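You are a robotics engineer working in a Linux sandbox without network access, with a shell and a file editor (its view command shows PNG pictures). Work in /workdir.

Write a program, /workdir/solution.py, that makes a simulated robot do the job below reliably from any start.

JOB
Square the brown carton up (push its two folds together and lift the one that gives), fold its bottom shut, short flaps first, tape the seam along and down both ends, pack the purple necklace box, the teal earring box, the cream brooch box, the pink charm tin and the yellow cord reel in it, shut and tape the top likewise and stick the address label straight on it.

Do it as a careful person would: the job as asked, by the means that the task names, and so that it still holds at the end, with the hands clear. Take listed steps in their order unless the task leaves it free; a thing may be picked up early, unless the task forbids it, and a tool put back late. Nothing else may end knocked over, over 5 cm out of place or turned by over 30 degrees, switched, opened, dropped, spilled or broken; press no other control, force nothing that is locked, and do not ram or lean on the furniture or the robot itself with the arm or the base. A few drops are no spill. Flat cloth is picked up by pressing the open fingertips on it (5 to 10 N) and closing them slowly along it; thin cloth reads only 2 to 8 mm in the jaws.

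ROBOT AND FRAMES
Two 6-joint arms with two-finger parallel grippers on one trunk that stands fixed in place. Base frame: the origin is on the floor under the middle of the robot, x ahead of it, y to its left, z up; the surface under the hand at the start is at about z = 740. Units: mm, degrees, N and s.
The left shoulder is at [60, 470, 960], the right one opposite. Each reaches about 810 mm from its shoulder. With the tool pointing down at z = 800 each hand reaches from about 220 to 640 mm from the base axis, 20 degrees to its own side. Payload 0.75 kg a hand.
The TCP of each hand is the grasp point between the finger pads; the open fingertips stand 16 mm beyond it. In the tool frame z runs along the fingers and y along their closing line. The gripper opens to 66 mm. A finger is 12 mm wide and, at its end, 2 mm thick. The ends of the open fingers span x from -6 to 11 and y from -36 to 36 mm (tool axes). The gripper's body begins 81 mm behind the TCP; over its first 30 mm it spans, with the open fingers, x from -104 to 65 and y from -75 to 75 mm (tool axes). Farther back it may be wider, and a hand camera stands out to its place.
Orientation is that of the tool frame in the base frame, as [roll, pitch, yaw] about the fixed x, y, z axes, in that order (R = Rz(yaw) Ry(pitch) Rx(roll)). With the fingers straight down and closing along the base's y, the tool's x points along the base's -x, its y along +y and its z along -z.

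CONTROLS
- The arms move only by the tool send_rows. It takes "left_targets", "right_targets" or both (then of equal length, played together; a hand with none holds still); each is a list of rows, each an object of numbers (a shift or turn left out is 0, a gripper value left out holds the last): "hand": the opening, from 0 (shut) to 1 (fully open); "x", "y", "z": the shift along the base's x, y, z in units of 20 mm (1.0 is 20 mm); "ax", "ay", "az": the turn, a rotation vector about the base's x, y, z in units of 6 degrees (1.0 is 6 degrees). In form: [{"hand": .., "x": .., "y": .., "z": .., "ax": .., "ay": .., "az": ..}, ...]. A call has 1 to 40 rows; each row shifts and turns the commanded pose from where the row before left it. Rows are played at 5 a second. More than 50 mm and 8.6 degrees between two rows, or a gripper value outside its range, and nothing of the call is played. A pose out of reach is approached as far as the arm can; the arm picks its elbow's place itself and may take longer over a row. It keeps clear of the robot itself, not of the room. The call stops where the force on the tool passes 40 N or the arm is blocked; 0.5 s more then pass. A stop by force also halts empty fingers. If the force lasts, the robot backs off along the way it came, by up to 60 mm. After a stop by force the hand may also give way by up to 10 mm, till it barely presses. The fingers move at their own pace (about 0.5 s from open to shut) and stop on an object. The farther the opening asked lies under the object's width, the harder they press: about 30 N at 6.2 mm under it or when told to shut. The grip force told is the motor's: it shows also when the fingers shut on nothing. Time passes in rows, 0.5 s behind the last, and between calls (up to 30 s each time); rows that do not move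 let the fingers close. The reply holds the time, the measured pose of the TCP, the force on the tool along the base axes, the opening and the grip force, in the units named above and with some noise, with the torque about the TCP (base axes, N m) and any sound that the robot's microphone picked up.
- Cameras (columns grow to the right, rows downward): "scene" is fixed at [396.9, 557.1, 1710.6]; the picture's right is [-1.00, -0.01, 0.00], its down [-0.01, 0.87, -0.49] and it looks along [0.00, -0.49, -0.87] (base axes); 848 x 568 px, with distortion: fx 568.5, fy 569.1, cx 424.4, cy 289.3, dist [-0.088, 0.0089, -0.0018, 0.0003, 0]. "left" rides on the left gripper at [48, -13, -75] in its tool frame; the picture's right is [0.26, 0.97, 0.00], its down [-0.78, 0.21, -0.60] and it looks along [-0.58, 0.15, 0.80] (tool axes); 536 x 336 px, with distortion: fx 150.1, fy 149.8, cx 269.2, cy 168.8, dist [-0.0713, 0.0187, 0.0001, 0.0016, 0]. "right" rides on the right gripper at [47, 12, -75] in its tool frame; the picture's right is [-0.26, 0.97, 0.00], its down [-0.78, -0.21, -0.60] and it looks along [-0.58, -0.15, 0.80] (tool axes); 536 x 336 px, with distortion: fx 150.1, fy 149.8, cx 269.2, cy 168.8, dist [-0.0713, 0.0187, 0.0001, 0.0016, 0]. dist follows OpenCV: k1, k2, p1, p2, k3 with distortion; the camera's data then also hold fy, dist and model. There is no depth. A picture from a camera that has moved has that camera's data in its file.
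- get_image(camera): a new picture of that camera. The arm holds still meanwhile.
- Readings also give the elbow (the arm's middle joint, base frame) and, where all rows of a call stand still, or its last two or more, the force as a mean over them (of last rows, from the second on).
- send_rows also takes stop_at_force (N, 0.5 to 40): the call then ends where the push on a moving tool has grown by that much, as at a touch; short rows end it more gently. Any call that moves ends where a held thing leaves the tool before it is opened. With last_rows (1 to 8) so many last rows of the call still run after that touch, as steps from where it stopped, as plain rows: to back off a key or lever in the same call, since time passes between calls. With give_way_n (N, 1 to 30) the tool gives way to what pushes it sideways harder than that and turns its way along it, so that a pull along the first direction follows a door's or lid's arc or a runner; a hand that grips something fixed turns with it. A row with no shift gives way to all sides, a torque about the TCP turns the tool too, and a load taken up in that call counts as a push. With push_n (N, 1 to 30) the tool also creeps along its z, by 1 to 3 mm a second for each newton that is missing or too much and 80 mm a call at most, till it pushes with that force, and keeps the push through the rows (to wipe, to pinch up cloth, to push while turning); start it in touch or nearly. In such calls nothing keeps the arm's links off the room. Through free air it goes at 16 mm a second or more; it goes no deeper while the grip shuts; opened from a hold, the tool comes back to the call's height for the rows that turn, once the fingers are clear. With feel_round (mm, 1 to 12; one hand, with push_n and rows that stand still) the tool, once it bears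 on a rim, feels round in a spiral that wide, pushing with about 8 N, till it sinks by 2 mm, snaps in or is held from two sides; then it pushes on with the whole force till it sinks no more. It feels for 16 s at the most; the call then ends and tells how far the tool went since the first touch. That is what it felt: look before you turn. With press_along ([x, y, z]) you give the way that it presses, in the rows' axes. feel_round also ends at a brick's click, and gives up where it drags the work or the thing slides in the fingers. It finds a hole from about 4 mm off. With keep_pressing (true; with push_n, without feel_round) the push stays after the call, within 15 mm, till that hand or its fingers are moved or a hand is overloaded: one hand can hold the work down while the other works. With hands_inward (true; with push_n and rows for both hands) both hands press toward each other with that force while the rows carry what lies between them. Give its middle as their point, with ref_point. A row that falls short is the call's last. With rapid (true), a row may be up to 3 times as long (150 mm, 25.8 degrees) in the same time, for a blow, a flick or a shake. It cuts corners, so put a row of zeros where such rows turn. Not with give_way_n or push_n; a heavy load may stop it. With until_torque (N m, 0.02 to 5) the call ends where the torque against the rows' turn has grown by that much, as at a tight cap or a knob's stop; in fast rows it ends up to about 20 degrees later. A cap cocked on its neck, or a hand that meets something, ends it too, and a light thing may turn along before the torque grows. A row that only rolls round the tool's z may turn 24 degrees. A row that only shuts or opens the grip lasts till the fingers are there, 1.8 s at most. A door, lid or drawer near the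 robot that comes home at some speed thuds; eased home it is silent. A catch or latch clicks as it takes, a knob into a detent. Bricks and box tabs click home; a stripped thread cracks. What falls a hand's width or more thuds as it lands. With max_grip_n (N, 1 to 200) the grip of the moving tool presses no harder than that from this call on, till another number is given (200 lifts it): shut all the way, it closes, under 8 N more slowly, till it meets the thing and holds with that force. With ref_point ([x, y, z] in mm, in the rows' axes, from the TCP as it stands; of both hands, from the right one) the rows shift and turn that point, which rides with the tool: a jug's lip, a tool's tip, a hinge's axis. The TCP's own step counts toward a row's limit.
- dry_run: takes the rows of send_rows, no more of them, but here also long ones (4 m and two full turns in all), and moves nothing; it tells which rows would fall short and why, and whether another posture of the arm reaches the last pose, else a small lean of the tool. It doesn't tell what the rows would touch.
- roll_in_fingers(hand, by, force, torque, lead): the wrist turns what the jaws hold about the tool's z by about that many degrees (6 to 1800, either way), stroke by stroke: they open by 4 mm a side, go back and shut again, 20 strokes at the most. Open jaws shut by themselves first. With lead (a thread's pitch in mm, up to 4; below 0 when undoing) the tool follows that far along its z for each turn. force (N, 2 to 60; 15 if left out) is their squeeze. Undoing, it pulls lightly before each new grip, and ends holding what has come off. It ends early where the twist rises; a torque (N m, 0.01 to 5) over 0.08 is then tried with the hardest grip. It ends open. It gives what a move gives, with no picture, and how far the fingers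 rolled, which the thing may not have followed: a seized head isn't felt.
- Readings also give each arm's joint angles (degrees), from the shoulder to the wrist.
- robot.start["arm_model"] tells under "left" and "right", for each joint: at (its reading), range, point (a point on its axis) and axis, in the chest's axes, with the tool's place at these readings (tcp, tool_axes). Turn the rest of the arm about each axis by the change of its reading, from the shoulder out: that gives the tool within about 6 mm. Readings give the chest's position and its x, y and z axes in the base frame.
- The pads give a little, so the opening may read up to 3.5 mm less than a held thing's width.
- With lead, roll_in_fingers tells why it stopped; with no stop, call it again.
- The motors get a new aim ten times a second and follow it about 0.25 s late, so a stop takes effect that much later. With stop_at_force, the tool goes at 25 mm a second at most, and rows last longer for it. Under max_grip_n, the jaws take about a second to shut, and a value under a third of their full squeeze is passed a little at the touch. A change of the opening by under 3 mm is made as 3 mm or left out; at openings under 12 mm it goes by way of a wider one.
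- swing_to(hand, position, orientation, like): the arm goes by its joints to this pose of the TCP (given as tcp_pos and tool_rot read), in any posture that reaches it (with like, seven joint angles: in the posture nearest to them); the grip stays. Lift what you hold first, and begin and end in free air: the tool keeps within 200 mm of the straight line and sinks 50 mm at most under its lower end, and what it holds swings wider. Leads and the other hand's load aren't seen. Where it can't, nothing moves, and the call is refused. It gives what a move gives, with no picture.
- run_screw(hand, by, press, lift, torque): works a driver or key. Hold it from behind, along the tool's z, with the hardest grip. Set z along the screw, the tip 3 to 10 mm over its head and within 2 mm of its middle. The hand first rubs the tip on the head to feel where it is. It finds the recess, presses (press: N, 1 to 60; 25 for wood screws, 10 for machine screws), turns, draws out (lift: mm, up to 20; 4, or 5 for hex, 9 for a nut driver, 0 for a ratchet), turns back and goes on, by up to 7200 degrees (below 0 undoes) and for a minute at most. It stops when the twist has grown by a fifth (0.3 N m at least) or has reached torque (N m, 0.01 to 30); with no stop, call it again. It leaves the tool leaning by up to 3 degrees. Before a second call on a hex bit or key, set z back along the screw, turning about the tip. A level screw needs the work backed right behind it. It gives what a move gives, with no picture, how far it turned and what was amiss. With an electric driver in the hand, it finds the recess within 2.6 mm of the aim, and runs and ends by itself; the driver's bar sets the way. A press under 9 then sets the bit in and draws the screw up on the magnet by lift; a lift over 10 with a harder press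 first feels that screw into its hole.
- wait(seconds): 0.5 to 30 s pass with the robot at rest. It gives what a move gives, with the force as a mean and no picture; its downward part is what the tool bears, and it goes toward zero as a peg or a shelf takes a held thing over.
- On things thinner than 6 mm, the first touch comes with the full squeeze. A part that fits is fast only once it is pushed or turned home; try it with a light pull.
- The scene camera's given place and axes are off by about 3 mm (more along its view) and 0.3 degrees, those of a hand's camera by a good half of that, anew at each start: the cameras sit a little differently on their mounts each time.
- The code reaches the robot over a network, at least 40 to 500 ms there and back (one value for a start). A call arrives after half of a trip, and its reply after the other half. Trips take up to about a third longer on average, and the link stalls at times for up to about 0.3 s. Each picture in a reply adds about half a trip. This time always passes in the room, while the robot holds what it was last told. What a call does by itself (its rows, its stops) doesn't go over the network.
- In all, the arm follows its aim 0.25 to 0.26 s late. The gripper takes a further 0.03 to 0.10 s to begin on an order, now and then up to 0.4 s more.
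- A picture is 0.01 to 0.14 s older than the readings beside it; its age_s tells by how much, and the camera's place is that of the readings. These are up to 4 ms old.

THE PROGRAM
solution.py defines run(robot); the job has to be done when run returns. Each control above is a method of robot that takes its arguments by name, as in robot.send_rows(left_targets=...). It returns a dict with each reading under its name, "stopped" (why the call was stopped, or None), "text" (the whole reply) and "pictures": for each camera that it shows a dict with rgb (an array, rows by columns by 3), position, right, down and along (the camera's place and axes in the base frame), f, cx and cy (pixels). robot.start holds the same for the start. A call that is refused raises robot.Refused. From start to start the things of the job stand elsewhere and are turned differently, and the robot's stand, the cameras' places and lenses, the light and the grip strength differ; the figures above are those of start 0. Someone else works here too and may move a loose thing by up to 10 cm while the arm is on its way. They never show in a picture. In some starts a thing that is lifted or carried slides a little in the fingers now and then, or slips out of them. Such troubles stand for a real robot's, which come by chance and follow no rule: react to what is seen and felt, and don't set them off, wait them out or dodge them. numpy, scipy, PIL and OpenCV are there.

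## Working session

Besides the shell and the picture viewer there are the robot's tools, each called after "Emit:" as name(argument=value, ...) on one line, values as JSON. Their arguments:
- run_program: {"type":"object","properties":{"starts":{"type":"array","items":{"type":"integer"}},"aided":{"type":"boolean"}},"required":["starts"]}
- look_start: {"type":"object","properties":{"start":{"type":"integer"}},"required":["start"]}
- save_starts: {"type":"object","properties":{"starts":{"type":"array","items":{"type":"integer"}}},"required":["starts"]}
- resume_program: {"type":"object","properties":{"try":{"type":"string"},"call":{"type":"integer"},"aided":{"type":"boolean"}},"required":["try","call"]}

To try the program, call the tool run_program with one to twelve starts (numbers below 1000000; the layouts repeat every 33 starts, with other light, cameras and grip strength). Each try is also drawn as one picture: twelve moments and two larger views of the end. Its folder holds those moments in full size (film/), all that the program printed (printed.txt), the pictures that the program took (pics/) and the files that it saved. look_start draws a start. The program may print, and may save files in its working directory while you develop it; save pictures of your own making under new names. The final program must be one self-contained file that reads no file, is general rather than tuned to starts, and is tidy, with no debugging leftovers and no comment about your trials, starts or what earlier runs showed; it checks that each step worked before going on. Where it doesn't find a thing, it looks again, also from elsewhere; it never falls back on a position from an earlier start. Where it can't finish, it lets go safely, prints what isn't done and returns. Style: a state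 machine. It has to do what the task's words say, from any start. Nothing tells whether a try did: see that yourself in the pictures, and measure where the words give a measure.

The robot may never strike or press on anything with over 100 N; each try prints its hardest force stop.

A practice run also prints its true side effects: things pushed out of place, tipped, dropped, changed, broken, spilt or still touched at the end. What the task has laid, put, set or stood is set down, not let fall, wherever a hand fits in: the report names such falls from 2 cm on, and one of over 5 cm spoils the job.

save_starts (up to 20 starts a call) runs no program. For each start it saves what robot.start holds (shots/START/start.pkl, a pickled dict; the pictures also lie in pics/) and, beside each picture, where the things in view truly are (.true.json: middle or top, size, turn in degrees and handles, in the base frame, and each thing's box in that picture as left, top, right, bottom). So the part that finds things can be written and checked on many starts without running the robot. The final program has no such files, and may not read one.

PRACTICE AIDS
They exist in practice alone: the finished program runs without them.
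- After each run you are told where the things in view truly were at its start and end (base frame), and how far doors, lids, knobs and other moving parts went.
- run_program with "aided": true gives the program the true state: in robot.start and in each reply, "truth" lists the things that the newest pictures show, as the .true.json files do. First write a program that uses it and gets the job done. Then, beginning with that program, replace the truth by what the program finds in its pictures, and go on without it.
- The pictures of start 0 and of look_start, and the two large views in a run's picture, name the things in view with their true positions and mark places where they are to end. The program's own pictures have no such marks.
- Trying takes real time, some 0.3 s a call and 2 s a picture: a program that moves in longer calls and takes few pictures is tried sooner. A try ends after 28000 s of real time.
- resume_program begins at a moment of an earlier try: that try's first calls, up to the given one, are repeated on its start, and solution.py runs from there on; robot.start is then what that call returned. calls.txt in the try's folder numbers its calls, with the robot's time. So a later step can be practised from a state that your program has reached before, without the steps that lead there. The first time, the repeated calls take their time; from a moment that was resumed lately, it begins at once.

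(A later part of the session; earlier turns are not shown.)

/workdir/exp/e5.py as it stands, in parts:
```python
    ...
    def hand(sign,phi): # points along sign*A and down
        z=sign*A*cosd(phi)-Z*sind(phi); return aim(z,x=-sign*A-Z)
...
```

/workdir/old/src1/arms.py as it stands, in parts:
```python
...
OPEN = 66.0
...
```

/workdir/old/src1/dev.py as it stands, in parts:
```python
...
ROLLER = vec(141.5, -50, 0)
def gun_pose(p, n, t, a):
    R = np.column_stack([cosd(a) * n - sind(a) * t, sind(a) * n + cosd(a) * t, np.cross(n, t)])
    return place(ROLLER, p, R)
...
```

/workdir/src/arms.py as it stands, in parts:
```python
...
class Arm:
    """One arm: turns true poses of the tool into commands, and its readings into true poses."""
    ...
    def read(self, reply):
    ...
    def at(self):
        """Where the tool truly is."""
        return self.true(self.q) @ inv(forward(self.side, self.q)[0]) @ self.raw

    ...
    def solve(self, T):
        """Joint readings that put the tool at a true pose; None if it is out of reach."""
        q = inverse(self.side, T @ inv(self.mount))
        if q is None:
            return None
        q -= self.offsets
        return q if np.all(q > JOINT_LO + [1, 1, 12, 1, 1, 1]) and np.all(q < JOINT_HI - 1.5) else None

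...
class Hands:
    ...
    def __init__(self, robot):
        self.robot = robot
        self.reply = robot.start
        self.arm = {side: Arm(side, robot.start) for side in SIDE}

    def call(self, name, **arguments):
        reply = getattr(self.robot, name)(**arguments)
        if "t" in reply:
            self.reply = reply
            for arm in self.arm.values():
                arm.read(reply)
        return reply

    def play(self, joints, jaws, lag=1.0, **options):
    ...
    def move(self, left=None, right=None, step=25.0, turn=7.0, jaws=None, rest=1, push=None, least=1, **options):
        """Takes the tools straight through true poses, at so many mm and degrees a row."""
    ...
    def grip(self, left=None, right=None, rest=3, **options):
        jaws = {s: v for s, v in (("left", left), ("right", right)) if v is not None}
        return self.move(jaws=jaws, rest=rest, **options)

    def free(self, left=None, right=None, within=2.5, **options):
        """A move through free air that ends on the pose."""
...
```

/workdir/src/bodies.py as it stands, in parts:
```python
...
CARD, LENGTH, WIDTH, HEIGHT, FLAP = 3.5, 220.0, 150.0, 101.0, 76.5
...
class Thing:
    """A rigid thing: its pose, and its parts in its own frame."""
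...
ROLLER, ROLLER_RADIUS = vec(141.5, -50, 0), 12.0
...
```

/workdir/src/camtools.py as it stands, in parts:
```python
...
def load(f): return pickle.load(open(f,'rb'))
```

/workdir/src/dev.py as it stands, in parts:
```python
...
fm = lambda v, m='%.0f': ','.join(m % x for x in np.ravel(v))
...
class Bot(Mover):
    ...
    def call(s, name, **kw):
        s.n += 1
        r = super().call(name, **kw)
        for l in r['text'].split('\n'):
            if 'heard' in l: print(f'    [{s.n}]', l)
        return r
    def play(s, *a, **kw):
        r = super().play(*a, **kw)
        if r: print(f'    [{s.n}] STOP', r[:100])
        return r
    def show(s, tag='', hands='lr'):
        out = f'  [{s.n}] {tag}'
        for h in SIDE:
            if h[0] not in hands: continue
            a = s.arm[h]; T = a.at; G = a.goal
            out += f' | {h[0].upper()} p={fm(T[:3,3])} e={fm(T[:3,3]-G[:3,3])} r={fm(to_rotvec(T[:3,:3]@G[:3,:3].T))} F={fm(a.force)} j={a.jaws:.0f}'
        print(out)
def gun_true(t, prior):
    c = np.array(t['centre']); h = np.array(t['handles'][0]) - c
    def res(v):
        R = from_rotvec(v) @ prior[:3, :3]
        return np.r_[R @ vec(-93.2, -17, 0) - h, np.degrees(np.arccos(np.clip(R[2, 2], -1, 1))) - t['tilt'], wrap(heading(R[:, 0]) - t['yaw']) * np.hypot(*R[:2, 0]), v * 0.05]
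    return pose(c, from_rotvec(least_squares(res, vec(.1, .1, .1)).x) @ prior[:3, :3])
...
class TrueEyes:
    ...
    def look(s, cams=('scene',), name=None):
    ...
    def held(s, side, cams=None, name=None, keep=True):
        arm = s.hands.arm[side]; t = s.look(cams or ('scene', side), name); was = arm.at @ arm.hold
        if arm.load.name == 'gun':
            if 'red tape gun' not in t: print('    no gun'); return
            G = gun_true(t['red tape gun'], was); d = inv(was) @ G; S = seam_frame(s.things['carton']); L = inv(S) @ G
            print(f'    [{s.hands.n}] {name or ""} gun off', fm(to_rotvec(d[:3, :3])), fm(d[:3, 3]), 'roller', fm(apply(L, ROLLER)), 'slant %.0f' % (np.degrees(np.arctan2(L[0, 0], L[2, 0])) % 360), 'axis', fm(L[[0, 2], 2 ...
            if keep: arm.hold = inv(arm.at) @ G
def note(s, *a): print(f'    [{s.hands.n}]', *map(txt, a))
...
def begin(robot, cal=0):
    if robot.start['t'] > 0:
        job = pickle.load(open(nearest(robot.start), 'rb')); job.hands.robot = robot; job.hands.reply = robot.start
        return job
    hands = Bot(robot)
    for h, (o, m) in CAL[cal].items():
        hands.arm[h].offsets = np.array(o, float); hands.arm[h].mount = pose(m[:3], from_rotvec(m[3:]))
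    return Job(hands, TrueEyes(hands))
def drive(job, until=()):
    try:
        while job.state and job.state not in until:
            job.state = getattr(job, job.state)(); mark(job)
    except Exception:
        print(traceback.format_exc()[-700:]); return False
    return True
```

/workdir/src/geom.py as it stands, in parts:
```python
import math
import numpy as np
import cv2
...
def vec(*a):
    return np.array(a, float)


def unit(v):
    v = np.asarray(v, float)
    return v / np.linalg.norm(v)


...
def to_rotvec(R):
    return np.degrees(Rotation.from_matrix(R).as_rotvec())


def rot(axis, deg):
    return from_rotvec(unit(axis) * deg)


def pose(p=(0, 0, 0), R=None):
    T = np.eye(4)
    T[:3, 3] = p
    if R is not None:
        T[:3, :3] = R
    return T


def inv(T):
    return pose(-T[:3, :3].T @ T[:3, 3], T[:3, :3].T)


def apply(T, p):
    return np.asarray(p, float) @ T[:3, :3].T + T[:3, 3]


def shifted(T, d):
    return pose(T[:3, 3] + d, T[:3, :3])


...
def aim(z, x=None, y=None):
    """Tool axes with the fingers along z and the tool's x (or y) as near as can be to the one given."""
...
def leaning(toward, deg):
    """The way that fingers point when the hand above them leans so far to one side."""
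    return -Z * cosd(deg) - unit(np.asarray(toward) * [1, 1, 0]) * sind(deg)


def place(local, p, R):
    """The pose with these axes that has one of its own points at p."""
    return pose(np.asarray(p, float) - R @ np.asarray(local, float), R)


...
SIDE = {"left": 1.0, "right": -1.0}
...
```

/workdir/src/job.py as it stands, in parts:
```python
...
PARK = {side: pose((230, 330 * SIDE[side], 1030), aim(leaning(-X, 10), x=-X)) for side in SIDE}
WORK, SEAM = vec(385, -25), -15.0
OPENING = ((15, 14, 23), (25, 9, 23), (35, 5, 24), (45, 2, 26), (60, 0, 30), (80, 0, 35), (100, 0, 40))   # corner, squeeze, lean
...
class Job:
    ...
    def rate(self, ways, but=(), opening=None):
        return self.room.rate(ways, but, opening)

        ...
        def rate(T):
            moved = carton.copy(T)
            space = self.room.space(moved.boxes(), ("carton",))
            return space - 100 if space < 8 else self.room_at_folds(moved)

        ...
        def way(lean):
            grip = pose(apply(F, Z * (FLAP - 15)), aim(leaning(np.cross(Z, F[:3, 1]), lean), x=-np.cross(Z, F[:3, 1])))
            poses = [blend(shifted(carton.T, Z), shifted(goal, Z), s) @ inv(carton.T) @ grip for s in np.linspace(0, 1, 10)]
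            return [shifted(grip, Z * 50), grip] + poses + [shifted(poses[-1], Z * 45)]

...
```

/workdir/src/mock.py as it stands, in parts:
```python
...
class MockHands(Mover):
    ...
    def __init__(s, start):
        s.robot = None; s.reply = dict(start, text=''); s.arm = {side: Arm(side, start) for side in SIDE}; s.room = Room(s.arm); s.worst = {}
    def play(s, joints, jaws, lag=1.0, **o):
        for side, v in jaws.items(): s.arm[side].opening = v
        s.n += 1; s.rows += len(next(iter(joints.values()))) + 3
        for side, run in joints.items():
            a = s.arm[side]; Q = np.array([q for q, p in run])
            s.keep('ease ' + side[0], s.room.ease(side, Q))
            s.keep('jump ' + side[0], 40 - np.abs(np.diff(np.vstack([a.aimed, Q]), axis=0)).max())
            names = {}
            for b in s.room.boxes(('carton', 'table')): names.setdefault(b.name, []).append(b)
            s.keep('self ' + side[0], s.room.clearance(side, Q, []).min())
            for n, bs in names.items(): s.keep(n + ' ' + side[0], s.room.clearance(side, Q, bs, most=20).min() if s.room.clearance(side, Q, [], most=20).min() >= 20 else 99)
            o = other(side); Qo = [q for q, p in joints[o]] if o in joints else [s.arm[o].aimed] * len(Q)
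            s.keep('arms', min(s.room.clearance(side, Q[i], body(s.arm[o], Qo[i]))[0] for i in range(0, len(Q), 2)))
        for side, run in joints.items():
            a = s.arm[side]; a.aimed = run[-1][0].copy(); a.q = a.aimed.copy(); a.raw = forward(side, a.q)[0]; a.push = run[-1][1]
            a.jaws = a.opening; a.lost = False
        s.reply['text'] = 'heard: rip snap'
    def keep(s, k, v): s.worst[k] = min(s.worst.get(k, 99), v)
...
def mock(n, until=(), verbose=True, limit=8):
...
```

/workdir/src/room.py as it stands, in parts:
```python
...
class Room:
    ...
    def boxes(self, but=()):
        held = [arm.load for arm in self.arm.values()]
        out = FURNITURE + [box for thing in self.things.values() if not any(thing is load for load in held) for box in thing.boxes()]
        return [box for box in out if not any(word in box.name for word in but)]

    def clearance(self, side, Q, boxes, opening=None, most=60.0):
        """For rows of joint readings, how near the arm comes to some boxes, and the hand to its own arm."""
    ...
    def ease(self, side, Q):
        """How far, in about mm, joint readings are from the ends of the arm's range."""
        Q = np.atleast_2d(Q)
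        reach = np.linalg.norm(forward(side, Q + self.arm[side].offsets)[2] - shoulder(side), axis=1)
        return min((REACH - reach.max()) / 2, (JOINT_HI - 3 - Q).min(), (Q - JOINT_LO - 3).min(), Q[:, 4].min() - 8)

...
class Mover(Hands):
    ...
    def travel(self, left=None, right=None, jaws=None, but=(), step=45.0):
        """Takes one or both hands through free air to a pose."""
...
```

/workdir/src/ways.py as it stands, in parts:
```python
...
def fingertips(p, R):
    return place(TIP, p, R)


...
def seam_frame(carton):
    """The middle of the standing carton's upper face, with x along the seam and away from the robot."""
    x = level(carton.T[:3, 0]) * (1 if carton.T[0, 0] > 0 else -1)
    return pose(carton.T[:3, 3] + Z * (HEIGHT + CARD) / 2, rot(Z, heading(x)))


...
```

```bash
cd /workdir && grep -rhoE "stopped in row[^']*" runs/*/printed.txt | sed -E 's/[0-9]+/N/g' | sort | uniq -c | sort -rn | head -8
python3 - <<'EOF'
s=open('/workdir/src/job.py').read()
s=s.replace('WORK, SEAM = vec(385, -25), -15.0','WORK, SEAM = vec(385, -25), -32.0')
s+='''
    def tape(self):
        """Runs the tape up the far wall, along the seam and down the near wall, and cuts it there."""
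        hands, arm, seam = self.hands, self.arm["right"], seam_frame(self.carton)
        away, edge = seam[:3, 0], LENGTH / 2 + CARD
        wall = edge + ROLLER_RADIUS

        def roll(*way, push=0 * Z, step=6, **options):
            """Takes the roller through places by the seam; tells how many pieces of tape were heard to come off."""
            before = hands.heard["rip"]
            hands.move(right=[gun_pose(seam, *place) @ inv(arm.hold) for place in way] or None, push={"right": push}, step=step, turn=3, **options)
            self.note("roll", way[-1:], push, hands.heard["rip"] - before)
            self.eyes.held("right", ("scene",), keep=False)
            return hands.heard["rip"] - before

        hands.travel(right=gun_pose(seam, wall + 30, 40, 200) @ inv(arm.hold), step=25)
        self.eyes.held("right")
        hands.free(right=gun_pose(seam, wall + 14, -58, 220) @ inv(arm.hold), step=12)
        self.eyes.held("right")
        roll((wall, -58, 220), step=4)
        for force in (3, 6, 9, 12, 15, 18):
            if roll(push=-away * force, least=2, rest=3):
                break
        roll((wall, -5, 215), push=-away * force)
        roll(least=2)
        roll((wall + 2, 5, 210), (wall - 4, 13, 205), (edge - 2, 15, 200), (edge - 8, 12, 200), step=4)
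        roll(push=-Z * 14, least=2)
        roll((20, 12, 172), push=-Z * 14)
        hands.move(left=shifted(self.arm["left"].goal, Z * 20), push={"left": 0 * Z}, step=10)
        press = seam @ fingertips((0, 56, 0), aim(leaning(Y, 35), x=-Y))
        hands.travel(left=shifted(press, Z * 25))
        hands.move(left=press, step=8)
        hands.move(push={"left": -Z * 20}, least=3)
        self.eyes.held("right")
        roll((-40, 12, 155), (-edge + 4, 12, 130), push=-Z * 14)
        roll(least=2)
        roll((-edge - 6, 15, 128), (-wall - 4, 6, 128), (-wall - 4, -6, 128), (-wall, -12, 128), step=4)
        roll(push=away * 6, least=2)
        roll((-wall, -60, 128), push=away * 6, step=5)
        for slant in (146, 152, 158):
            roll((-wall, -58, slant), push=away * 6)
            if hands.heard["snap"]:
                break
        roll((-wall - 35, -45, 140), (-wall - 35, 50, 150), step=12)
        hands.move(left=shifted(self.arm["left"].goal, Z * 30), push={"left": 0 * Z}, step=10)
        return "return_gun"

    def return_gun(self):
        hands, arm = self.hands, self.arm["right"]
        home = self.homes["gun"]
        hands.travel(left=PARK["left"], right=shifted(home, Z * 70) @ inv(arm.hold), step=25)
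        self.eyes.held("right")
        hands.free(right=shifted(home, Z * 14) @ inv(arm.hold), step=12)
        hands.move(right=shifted(home, -Z * 3) @ inv(arm.hold), step=4)
        arm.load.T, arm.load, arm.weight = home, None, 0.0
        hands.grip(right=OPEN)
        hands.move(right=shifted(arm.goal, Z * 80))
        return "flip"
'''
open('/workdir/src/job.py','w').write(s)
s=open('/workdir/src/arms.py').read()
s=s.replace('''        self.arm = {side: Arm(side, robot.start) for side in SIDE}
''','''        self.arm = {side: Arm(side, robot.start) for side in SIDE}
        self.heard = collections.Counter()
''')
s=s.replace('''                arm.read(reply)
        return reply''','''                arm.read(reply)
            self.heard.update(re.findall(r"\\w+", " ".join(re.findall(r"heard: (.*)", reply["text"]))))
        return reply''')
open('/workdir/src/arms.py','w').write(s)
s=open('/workdir/src/geom.py').read()
s=s.replace('import math\n','import collections\nimport math\nimport re\n')
open('/workdir/src/geom.py','w').write(s)
s=open('/workdir/src/mock.py').read()
s=s.replace("s.worst = {}\n    def play","s.worst = {}; s.heard = collections.Counter()\n    def play").replace("s.reply['text'] = 'heard: rip snap'","s.heard.update(rip=3, snap=1)")
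open('/workdir/src/mock.py','w').write(s)
s=open('/workdir/src/dev.py').read()
s=s.replace("""        r = super().call(name, **kw)
        for l in r['text'].split('\\n'):
            if 'heard' in l: print(f'    [{s.n}]', l)
""","""        if not hasattr(s, 'heard'): s.heard = collections.Counter()
        r = super().call(name, **kw)
        for l in r['text'].split('\\n'):
            if 'heard' in l and 'rip' not in l: print(f'    [{s.n}]', l)
""").replace("r[:100])","r[:400 if 'FULL' in os.environ else 90])")
open('/workdir/src/dev.py','w').write(s)
EOF
cat > solution.py <<'EOF'
import sys; sys.path.insert(0,'/workdir/src')
from dev import *
os.environ['FULL']='1'
def inspect(j):
    S=seam_frame(j.carton)
    for h,e in (('left',-1),('right',1)):
        for p in ((e*210,60*SIDE[h],10),(e*190,90*SIDE[h],40),(e*170,110*SIDE[h],60)):
            T=camera_pose(h,apply(S,p),apply(S,(e*113,0,-30)))
            if j.room.rate({h:[T]})>5:
                j.hands.travel(**{h:T}); j.eyes.look((h,),'tail'); break
        else: print('no view',h)
def run(robot):
    j=begin(robot); drive(j, ('flip',)); inspect(j)
EOF
cat >> src/dev.py <<'EOF'
CAMS = dict(left=([48, -13, -75], [[0.26, 0.97, 0], [-0.78, 0.21, -0.6], [-0.58, 0.15, 0.8]]), right=([47, 12, -75], [[-0.26, 0.97, 0], [-0.78, -0.21, -0.6], [-0.58, -0.15, 0.8]]))
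def camera_pose(h, p, target, up=Z, low=22):
    """tool pose with the camera at p, the target `low` degrees above the picture's middle"""
    u, _, vt = np.linalg.svd(np.column_stack(CAMS[h][1])); C = u @ vt @ rot(X, low)
    a = unit(target - p); d = unit(-up + a * (up @ a)); W = np.column_stack([np.cross(d, a), d, a])
    return place(CAMS[h][0], p, W @ C.T)
EOF
cd src; python3 mock.py "[0]" flip v
```

```text
      4 stopped in row N (right hand): the force on the tool passed its limit at N N (the readings are from
      3 stopped in row N (right hand): the force on the tool passed its limit at N N (the reading
      2 stopped in row N (right hand): the force on the tool passed its limit at N N (the readings are fro
      2 stopped in row N (left hand): the force on the tool passed its limit at N N (the readings are from after the stop); the commanded pose is now the measured one
      1 stopped in row N (right hand): the force on the tool passed its limit at N N (the readings are from after the
      1 stopped in row N (right hand): the force on the tool changed by as much as was asked; the commanded pose now lies on the row
      1 stopped in row N (right hand): the force on the tool changed by as much as was asked; the 
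      1 stopped in row N (left hand): the force on the tool passed its limit at N N (the readings
0 survey {} 0.1s cpu, 2 s
0 make_room {} 2.1s cpu, 12 s
0 square {'earring box l': 6, 'board l': 3, 'gun r': 8} 1.1s cpu, 56 s
0 stand_up {} 1.4s cpu, 28 s
0 fold_short {} 0.3s cpu, 18 s
0 turn {} 0.2s cpu, 14 s
0 fold_long {'ease l': -5} 0.4s cpu, 17 s
0 fetch_gun {'gun r': -10} 0.1s cpu, 10 s
0 hold_flaps {} 0.1s cpu, 9 s
0 tape TROUBLE the right hand cannot reach [ 363.  -11. 1118.]
```

```bash
cd /workdir && cat > solution.py <<'EOF'
import sys; sys.path.insert(0,'/workdir/src')
from dev import *
def run(robot):
    j=begin(robot); hands,eyes,arm=j.hands,j.eyes,j.arm['right']; S=seam_frame(j.carton); u=S[:3,0]; E=113.5
    P=lambda a,h,s: gun_pose(S,a,h,s)@inv(arm.hold)
    hands.free(right=[P(E+30,40,178),P(E-30,30,170)],step=12); eyes.held('right',('scene',))
    hands.move(right=P(E-30,14,170),step=4,rest=3); eyes.held('right',('scene',),keep=False); hands.show('','r')
    for F in range(0,22,2):
        hands.move(right=P(E-30,12,170),push={'right':-Z*F},least=1,rest=3); hands.show(F,'r')
        if hands.heard['rip']: break
    eyes.held('right',('scene',),keep=False)
    for k,F in enumerate((0,0,2,4)):
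        hands.move(right=P(E-30-20*(k+1),12+2*(k==0),170),push={'right':-Z*F},step=4); hands.show((F,hands.heard['rip']),'r');  eyes.held('right',('scene',),keep=False)
EOF
```

```text
(no output)
```

Emit:
resume_program(try="057_start0", call=100, aided=true)

```text
start 0: the program ran to its end; ended at 251 s after 20 calls; force stops 0; side effects: order carton back bottom is still touched; order carton front bottom is still touched; order gun is still touched; picture: runs/060_start0/film.png
truly, at the start (base frame, mm): brown carton middle [484.0, 89.0, 742.0], turned -87.0 degrees; purple necklace box middle [355.0, 327.0, 765.0], turned 92.0 degrees; teal earring box middle [459.0, 288.0, 767.0], turned 92.0 degrees; cream brooch box middle [451.0, 381.0, 766.0], turned 92.0 degrees; pink charm tin middle [558.0, 296.0, 768.0], turned 95.0 degrees; yellow cord reel middle [551.0, 390.0, 769.0], turned 95.0 degrees; address label middle [405.0, -452.0, 815.0], turned -93.0 degrees; brown carton back bottom flap middle [402.0, -65.0, 751.0], turned to 0.0 degrees (shut 90.0, open 0.0); brown carton back wall middle [491.0, -61.0, 751.0], turned to 178.0 degrees (shut 90.0, open 0.0); brown carton front bottom flap middle [396.0, 85.0, 742.0], turned to 0.0 degrees (shut 90.0, open 0.0); brown carton left bottom flap middle [398.0, 120.0, 748.0], turned to 0.0 degrees (shut 90.0, open 0.0); brown carton back top flap middle [580.0, -57.0, 751.0], turned to 0.0 degrees (shut 90.0, open 0.0); brown carton left wall middle [483.0, 124.0, 748.0], turned to 2.0 degrees (shut 90.0, open 0.0); red tape gun middle [450.0, -293.0, 769.0], turned -3.0 degrees; grey project board middle [460.0, 336.0, 745.0], turned 95.0 degrees; brown carton front top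 flap middle [573.0, 92.0, 742.0], turned to 0.0 degrees (shut 90.0, open 0.0)
truly, at the end (base frame, mm): brown carton middle [363.0, -100.0, 866.0], turned -15.0 degrees; purple necklace box middle [355.0, 327.0, 765.0], turned 92.0 degrees; brown carton inside top [383.0, -26.0, 911.0], turned -15.0 degrees; teal earring box middle [459.0, 288.0, 767.0], turned 92.0 degrees; cream brooch box middle [451.0, 381.0, 766.0], turned 92.0 degrees; pink charm tin middle [558.0, 296.0, 768.0], turned 95.0 degrees; yellow cord reel middle [551.0, 390.0, 769.0], turned 95.0 degrees; address label middle [405.0, -452.0, 815.0], turned -93.0 degrees; brown carton left bottom flap middle [314.0, -9.0, 910.0], turned to 95.5 degrees (shut 90.0, open 0.0); brown carton front bottom flap middle [373.0, -63.0, 917.0], turned to 90.5 degrees (shut 90.0, open 0.0); red tape gun middle [413.0, -34.0, 1079.0], turned -16.0 degrees; brown carton left wall middle [278.0, 2.0, 866.0], turned to 87.5 degrees (shut 90.0, open 0.0); brown carton back bottom flap middle [399.0, 10.0, 917.0], turned to 90.4 degrees (shut 90.0, open 0.0); brown carton back wall middle [409.0, 46.0, 866.0], turned to 92.5 degrees (shut 90.0, open 0.0); brown carton right bottom flap middle [458.0, -45.0, 911.0], turned to 93.1 degrees (shut 90.0, open 0.0); brown carton left top flap middle [278.0, 2.0, 782.0], turned to 0.0 degrees (shut 90.0, open 0.0)
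truly, parts that move: brown carton back bottom flap turns from 90 (shut) to 0 (open) degrees: 0 at the start, 0 to 90.4 on the way, 90.4 at the end; brown carton back wall turns from 90 (shut) to 0 (open) degrees: 178 at the start, 92.5 to 178 on the way, 92.5 at the end; brown carton front bottom flap turns from 90 (shut) to 0 (open) degrees: 0 at the start, 0 to 90.5 on the way, 90.5 at the end; brown carton left bottom flap turns from 90 (shut) to 0 (open) degrees: 0 at the start, 0 to 95.5 on the way, 95.5 at the end; brown carton back top flap turns from 90 (shut) to 0 (open) degrees: 0 at the start, 0 to 0 on the way, 0 at the end; brown carton left wall turns from 90 (shut) to 0 (open) degrees: 2 at the start, 2 to 87.5 on the way, 87.5 at the end; brown carton front top flap turns from 90 (shut) to 0 (open) degrees: 0 at the start, 0 to 0 on the way, 0 at the end; brown carton right bottom flap turns from 90 (shut) to 0 (open) degrees: 93.1 at the start, 93.1 to 93.1 on the way, 93.1 at the end
    [103]  gun off 0,1,-1 4,-1,-0 roller 81,3,29 slant 171 axis -0,-1 j=22
    [105]  gun off -1,-0,0 -0,-0,0 roller 84,-1,19 slant 169 axis 1,-0 j=22
  [105]  | R p=469,-46,1133 e=-1,-0,5 r=0,-0,0 F=-2,-1,0 j=22
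  [106] 0 | R p=468,-47,1132 e=-2,-0,6 r=0,-0,0 F=1,1,2 j=22
  [107] 2 | R p=468,-46,1130 e=-2,0,3 r=0,-0,0 F=-1,1,1 j=22
  [108] 4 | R p=468,-46,1126 e=-2,1,0 r=-0,-0,0 F=-6,-2,-1 j=22
  [109] 6 | R p=468,-46,1126 e=-3,1,0 r=-0,-0,1 F=-4,-2,2 j=22
  [110] 8 | R p=468,-46,1126 e=-3,1,0 r=-0,-0,1 F=1,-1,3 j=22
  [111] 10 | R p=468,-46,1126 e=-3,1,0 r=-0,-0,1 F=2,-0,4 j=22
    [112]  gun off -1,0,0 -0,-0,0 roller 82,-1,12 slant 169 axis 1,0 j=22
  [113] (0, 1) | R p=451,-41,1130 e=-1,0,2 r=-0,-0,-0 F=17,9,-5 j=22
    [114]  gun off 0,-0,1 0,0,0 roller 65,-0,15 slant 169 axis -0,0 j=22
  [115] (0, 1) | R p=432,-35,1128 e=-0,1,2 r=-0,-0,-0 F=17,10,-6 j=22
    [116]  gun off -2,-0,1 -0,0,0 roller 45,-3,14 slant 169 axis 2,1 j=22
  [117] (2, 1) | R p=413,-30,1126 e=0,0,-0 r=-0,-0,-0 F=16,11,-5 j=22
    [118]  gun off -1,-0,1 -1,0,1 roller 26,-3,12 slant 169 axis 1,1 j=22
  [119] (4, 1) | R p=393,-25,1126 e=-0,0,-0 r=-0,-0,0 F=15,11,-5 j=22
    [120]  gun off -2,-0,0 -0,-0,-0 roller 5,-3,12 slant 169 axis 2,1 j=22
```

```bash
cd /workdir && cat > exp/press.py <<'EOF'
from dev import *
def press(j,al):
    hands,eyes,arm=j.hands,j.eyes,j.arm['right']; S=seam_frame(j.carton); u=S[:3,0]; E=113.5
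    P=lambda a,h,s: gun_pose(S,a,h,s)@inv(arm.hold)
    hands.free(right=P(E+22,-45,al),step=12); eyes.held('right',('scene',))
    for d in (-4,4,12,20,28,36,44,36,28,20,12,4,-4):
        hands.move(right=P(E+12-d,-45,al),step=4,rest=2)
        t=eyes.look().get('red tape gun'); was=arm.at@arm.hold; G=gun_true(t,was) if t else was
        print(d,'F %.1f'%(arm.force@u),'T %.2f'%(arm.torque@S[:3,1]),'dq',fm(arm.q-arm.aimed,'%.1f'),'piv',fm(to_rotvec((inv(was)@G)[:3,:3])),'rol',fm(apply(inv(S)@G,ROLLER)),'j %.1f g %.0f'%(arm.jaws,arm.squeeze),'rip',hands.heard['rip'])
EOF
cat > solution.py <<'EOF'
import sys; sys.path[:0]=['/workdir/src','/workdir/exp']
from press import *
def run(robot):
    j=begin(robot); press(j,185)
EOF
```

```text
(no output)
```

Emit:
resume_program(try="057_start0", call=100, aided=true)

```text
start 0: the program ran to its end; ended at 253 s after 29 calls; force stops 0; side effects: order carton back bottom is still touched; order carton front bottom is still touched; order gun is still touched; picture: runs/061_start0/film.png
truly, at the start (base frame, mm): brown carton middle [484.0, 89.0, 742.0], turned -87.0 degrees; purple necklace box middle [355.0, 327.0, 765.0], turned 92.0 degrees; teal earring box middle [459.0, 288.0, 767.0], turned 92.0 degrees; cream brooch box middle [451.0, 381.0, 766.0], turned 92.0 degrees; pink charm tin middle [558.0, 296.0, 768.0], turned 95.0 degrees; yellow cord reel middle [551.0, 390.0, 769.0], turned 95.0 degrees; address label middle [405.0, -452.0, 815.0], turned -93.0 degrees; brown carton back bottom flap middle [402.0, -65.0, 751.0], turned to 0.0 degrees (shut 90.0, open 0.0); brown carton back wall middle [491.0, -61.0, 751.0], turned to 178.0 degrees (shut 90.0, open 0.0); brown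 carton front bottom flap middle [396.0, 85.0, 742.0], turned to 0.0 degrees (shut 90.0, open 0.0); brown carton left bottom flap middle [398.0, 120.0, 748.0], turned to 0.0 degrees (shut 90.0, open 0.0); brown carton back top flap middle [580.0, -57.0, 751.0], turned to 0.0 degrees (shut 90.0, open 0.0); brown carton left wall middle [483.0, 124.0, 748.0], turned to 2.0 degrees (shut 90.0, open 0.0); red tape gun middle [450.0, -293.0, 769.0], turned -3.0 degrees; grey project board middle [460.0, 336.0, 745.0], turned 95.0 degrees; brown carton front top flap middle [573.0, 92.0, 742.0], turned to 0.0 degrees (shut 90.0, open 0.0)
truly, at the end (base frame, mm): brown carton middle [363.0, -100.0, 866.0], turned -15.0 degrees; purple necklace box middle [355.0, 327.0, 765.0], turned 92.0 degrees; brown carton inside top [383.0, -26.0, 911.0], turned -15.0 degrees; teal earring box middle [459.0, 288.0, 767.0], turned 92.0 degrees; cream brooch box middle [451.0, 381.0, 766.0], turned 92.0 degrees; pink charm tin middle [558.0, 296.0, 768.0], turned 95.0 degrees; yellow cord reel middle [551.0, 390.0, 769.0], turned 95.0 degrees; address label middle [405.0, -452.0, 815.0], turned -93.0 degrees; brown carton left bottom flap middle [314.0, -9.0, 910.0], turned to 95.5 degrees (shut 90.0, open 0.0); brown carton front bottom flap middle [373.0, -63.0, 917.0], turned to 90.5 degrees (shut 90.0, open 0.0); red tape gun middle [572.0, -76.0, 1007.0], turned 164.0 degrees; brown carton left wall middle [278.0, 2.0, 866.0], turned to 87.5 degrees (shut 90.0, open 0.0); brown carton back bottom flap middle [399.0, 10.0, 917.0], turned to 90.2 degrees (shut 90.0, open 0.0); brown carton back wall middle [409.0, 47.0, 866.0], turned to 92.5 degrees (shut 90.0, open 0.0); brown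 carton right bottom flap middle [458.0, -45.0, 911.0], turned to 93.1 degrees (shut 90.0, open 0.0); brown carton left top flap middle [278.0, 2.0, 782.0], turned to 0.0 degrees (shut 90.0, open 0.0)
truly, parts that move: brown carton back bottom flap turns from 90 (shut) to 0 (open) degrees: 0 at the start, 0 to 90.2 on the way, 90.2 at the end; brown carton back wall turns from 90 (shut) to 0 (open) degrees: 178 at the start, 92.5 to 178 on the way, 92.5 at the end; brown carton front bottom flap turns from 90 (shut) to 0 (open) degrees: 0 at the start, 0 to 90.5 on the way, 90.5 at the end; brown carton left bottom flap turns from 90 (shut) to 0 (open) degrees: 0 at the start, 0 to 95.5 on the way, 95.5 at the end; brown carton back top flap turns from 90 (shut) to 0 (open) degrees: 0 at the start, 0 to 0 on the way, 0 at the end; brown carton left wall turns from 90 (shut) to 0 (open) degrees: 2 at the start, 2 to 87.5 on the way, 87.5 at the end; brown carton front top flap turns from 90 (shut) to 0 (open) degrees: 0 at the start, 0 to 0 on the way, 0 at the end; brown carton right bottom flap turns from 90 (shut) to 0 (open) degrees: 93.1 at the start, 93.1 to 93.1 on the way, 93.1 at the end
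    [103]  gun off 0,1,-1 5,-2,-1 roller 130,2,-49 slant 186 axis -0,-1 j=22
-4 F 17.5 T 0.17 dq -0.0,0.7,0.0,-0.1,-0.1,0.3 piv -4,-0,0 rol 128,-6,-52 j 21.8 g 30 rip 0
4 F 19.5 T -0.22 dq -0.3,0.5,0.0,-0.0,-0.2,-0.9 piv 0,-0,1 rol 129,-4,-53 j 21.8 g 30 rip 0
12 F 20.7 T -0.49 dq -0.5,0.5,0.1,-0.1,-0.3,-1.9 piv -1,-0,0 rol 125,-6,-53 j 21.8 g 30 rip 0
20 F 20.8 T -0.76 dq -0.7,0.6,-0.4,-0.4,-0.4,-2.0 piv -1,-0,2 rol 127,-7,-54 j 21.8 g 30 rip 0
28 F 21.0 T -0.71 dq -0.9,0.6,-0.5,-0.6,-0.2,-1.8 piv -1,0,4 rol 127,-6,-54 j 22.1 g 30 rip 0
36 F 20.7 T -0.73 dq -0.9,0.5,-0.5,-0.6,-0.3,-1.9 piv -2,-0,7 rol 129,-8,-55 j 22.8 g 30 rip 0
44 F 20.5 T -0.77 dq -0.8,0.4,-0.5,-0.6,-0.5,-2.0 piv -3,-0,8 rol 127,-9,-55 j 23.5 g 30 rip 0
36 F -11.3 T -0.33 dq -0.4,0.2,-0.6,-0.2,-0.2,-1.2 piv -1,0,8 rol 127,-2,-51 j 23.5 g 30 rip 0
28 F -13.0 T -0.07 dq -0.2,0.3,-0.8,-0.4,-0.1,-0.1 piv -2,0,7 rol 127,-1,-50 j 23.1 g 30 rip 0
20 F -13.6 T -0.10 dq -0.1,0.3,-0.7,-0.2,0.1,-0.1 piv -2,0,5 rol 127,-1,-50 j 22.4 g 30 rip 0
12 F -14.3 T -0.04 dq -0.1,0.2,-0.5,-0.2,0.1,-0.1 piv -1,0,3 rol 126,-0,-49 j 22.1 g 30 rip 0
4 F -15.0 T 0.05 dq -0.1,0.3,-0.7,-0.1,0.3,0.3 piv -2,-0,1 rol 127,-0,-48 j 21.8 g 30 rip 0
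-4 F -14.8 T 0.14 dq -0.0,0.4,-0.6,-0.5,0.3,0.7 piv -3,0,2 rol 134,-2,-50 j 21.8 g 30 rip 0
```

```bash
cd /workdir
cat > exp/k1.py <<'EOF'
import sys; sys.path[:0]=['/workdir/src']
from mock import *
hands=MockHands(pickle.load(open('/workdir/shots/0/start.pkl','rb'))); room=hands.room; arm=hands.arm['right']
room.things['feeder']=Thing('feeder',pose((400,-430,815)),SHAPES['feeder'])
def grip(lam,rev):
    R=aim(leaning(-X,lam),x=X if rev else -X); return place((-4,0,16) if rev else (9,0,16),(-38 if lam>15 else -50,-17,-27),R)
def path(af,an):
    w=125.5
    return [(w+15,-55,af),(w,-55,af),(w,10,af-5),(100,12,af-20),(50,12,175),(0,12,160),(-50,12,145),(-110,12,an),(-w-4,0,an),(-w,-55,an),(-w,-55,150),(-w-20,-45,145)]
for lam,rev in ((0,0),(15,0),(30,0),(0,1),(30,1),(40,1)):
    g=grip(lam,rev); arm.hold=inv(g); arm.load=Thing('gun',np.eye(4),SHAPES['gun']); arm.opening=22
    for af,an in ((200,125),(220,125)):
        out=[]
        for sm in range(-60,21,10):
            for x in range(350,471,20):
                for y in range(-90,31,20):
                    r=99
                    for top in (844,918):
                        S=pose((x,y,top),rot(Z,sm)); way=[gun_pose(S,*p)@g for p in path(af,an)]
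                        Q=[arm.solve(T) for T in way]
                        if any(q is None for q in Q): r=-99; break
                        Q=np.array(Q)
                        if np.abs(np.diff(Q,axis=0)).max()>70: r=-98; break
                        r=min(r,room.ease('right',Q),Q[:,4].min()-15)
                        if r>0: r=min(r,room.clearance('right',Q,room.boxes()).min())
                    if r>0: out.append((round(r),sm,x,y))
        print(lam,rev,af,an,len(out),sorted(out)[::-1][:7])
EOF
python3 exp/k1.py
```

```text
0 0 200 125 2 [(5, 0, 370, -90), (2, 0, 370, -70)]
0 0 220 125 0 []
15 0 200 125 0 []
15 0 220 125 0 []
30 0 200 125 0 []
30 0 220 125 0 []
0 1 200 125 0 []
0 1 220 125 0 []
30 1 200 125 1 [(2, -40, 470, -10)]
30 1 220 125 0 []
40 1 200 125 46 [(14, -30, 370, -10), (13, -30, 370, -30), (12, -40, 450, -90), (12, -40, 430, -70), (12, -40, 430, -90), (11, -30, 370, -50), (11, -40, 450, -70)]
40 1 220 125 22 [(11, -40, 410, -70), (11, -40, 410, -90), (10, -40, 390, -70), (9, -40, 390, -90), (9, -40, 370, -70), (8, -40, 410, -50), (8, -40, 370, -90)]
```

```bash
cd /workdir; ls; ls src exp; wc -l src/*.py
```

```text
exp
mont.py
old
pics
runs
shots
solution.py
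src
start0
states
v
exp:
__pycache__
a4.py
a5.py
a6.py
a7.py
a8.py
a9.py
b1.py
c1.py
c2.py
e1.py
e2.py
e3.py
e4.py
e5.py
e6.py
hid.pkl
k1.py
l1.py
press.py
t1.py
t2.py

src:
__pycache__
arms.py
bodies.py
camtools.py
dev.py
dev0.py
geom.py
job.py
mock.py
room.py
vision0.py
ways.py
  231 src/arms.py
  133 src/bodies.py
   34 src/camtools.py
  135 src/dev.py
  104 src/dev0.py
  172 src/geom.py
  330 src/job.py
   51 src/mock.py
  173 src/room.py
   62 src/vision0.py
   98 src/ways.py
 1523 total
```

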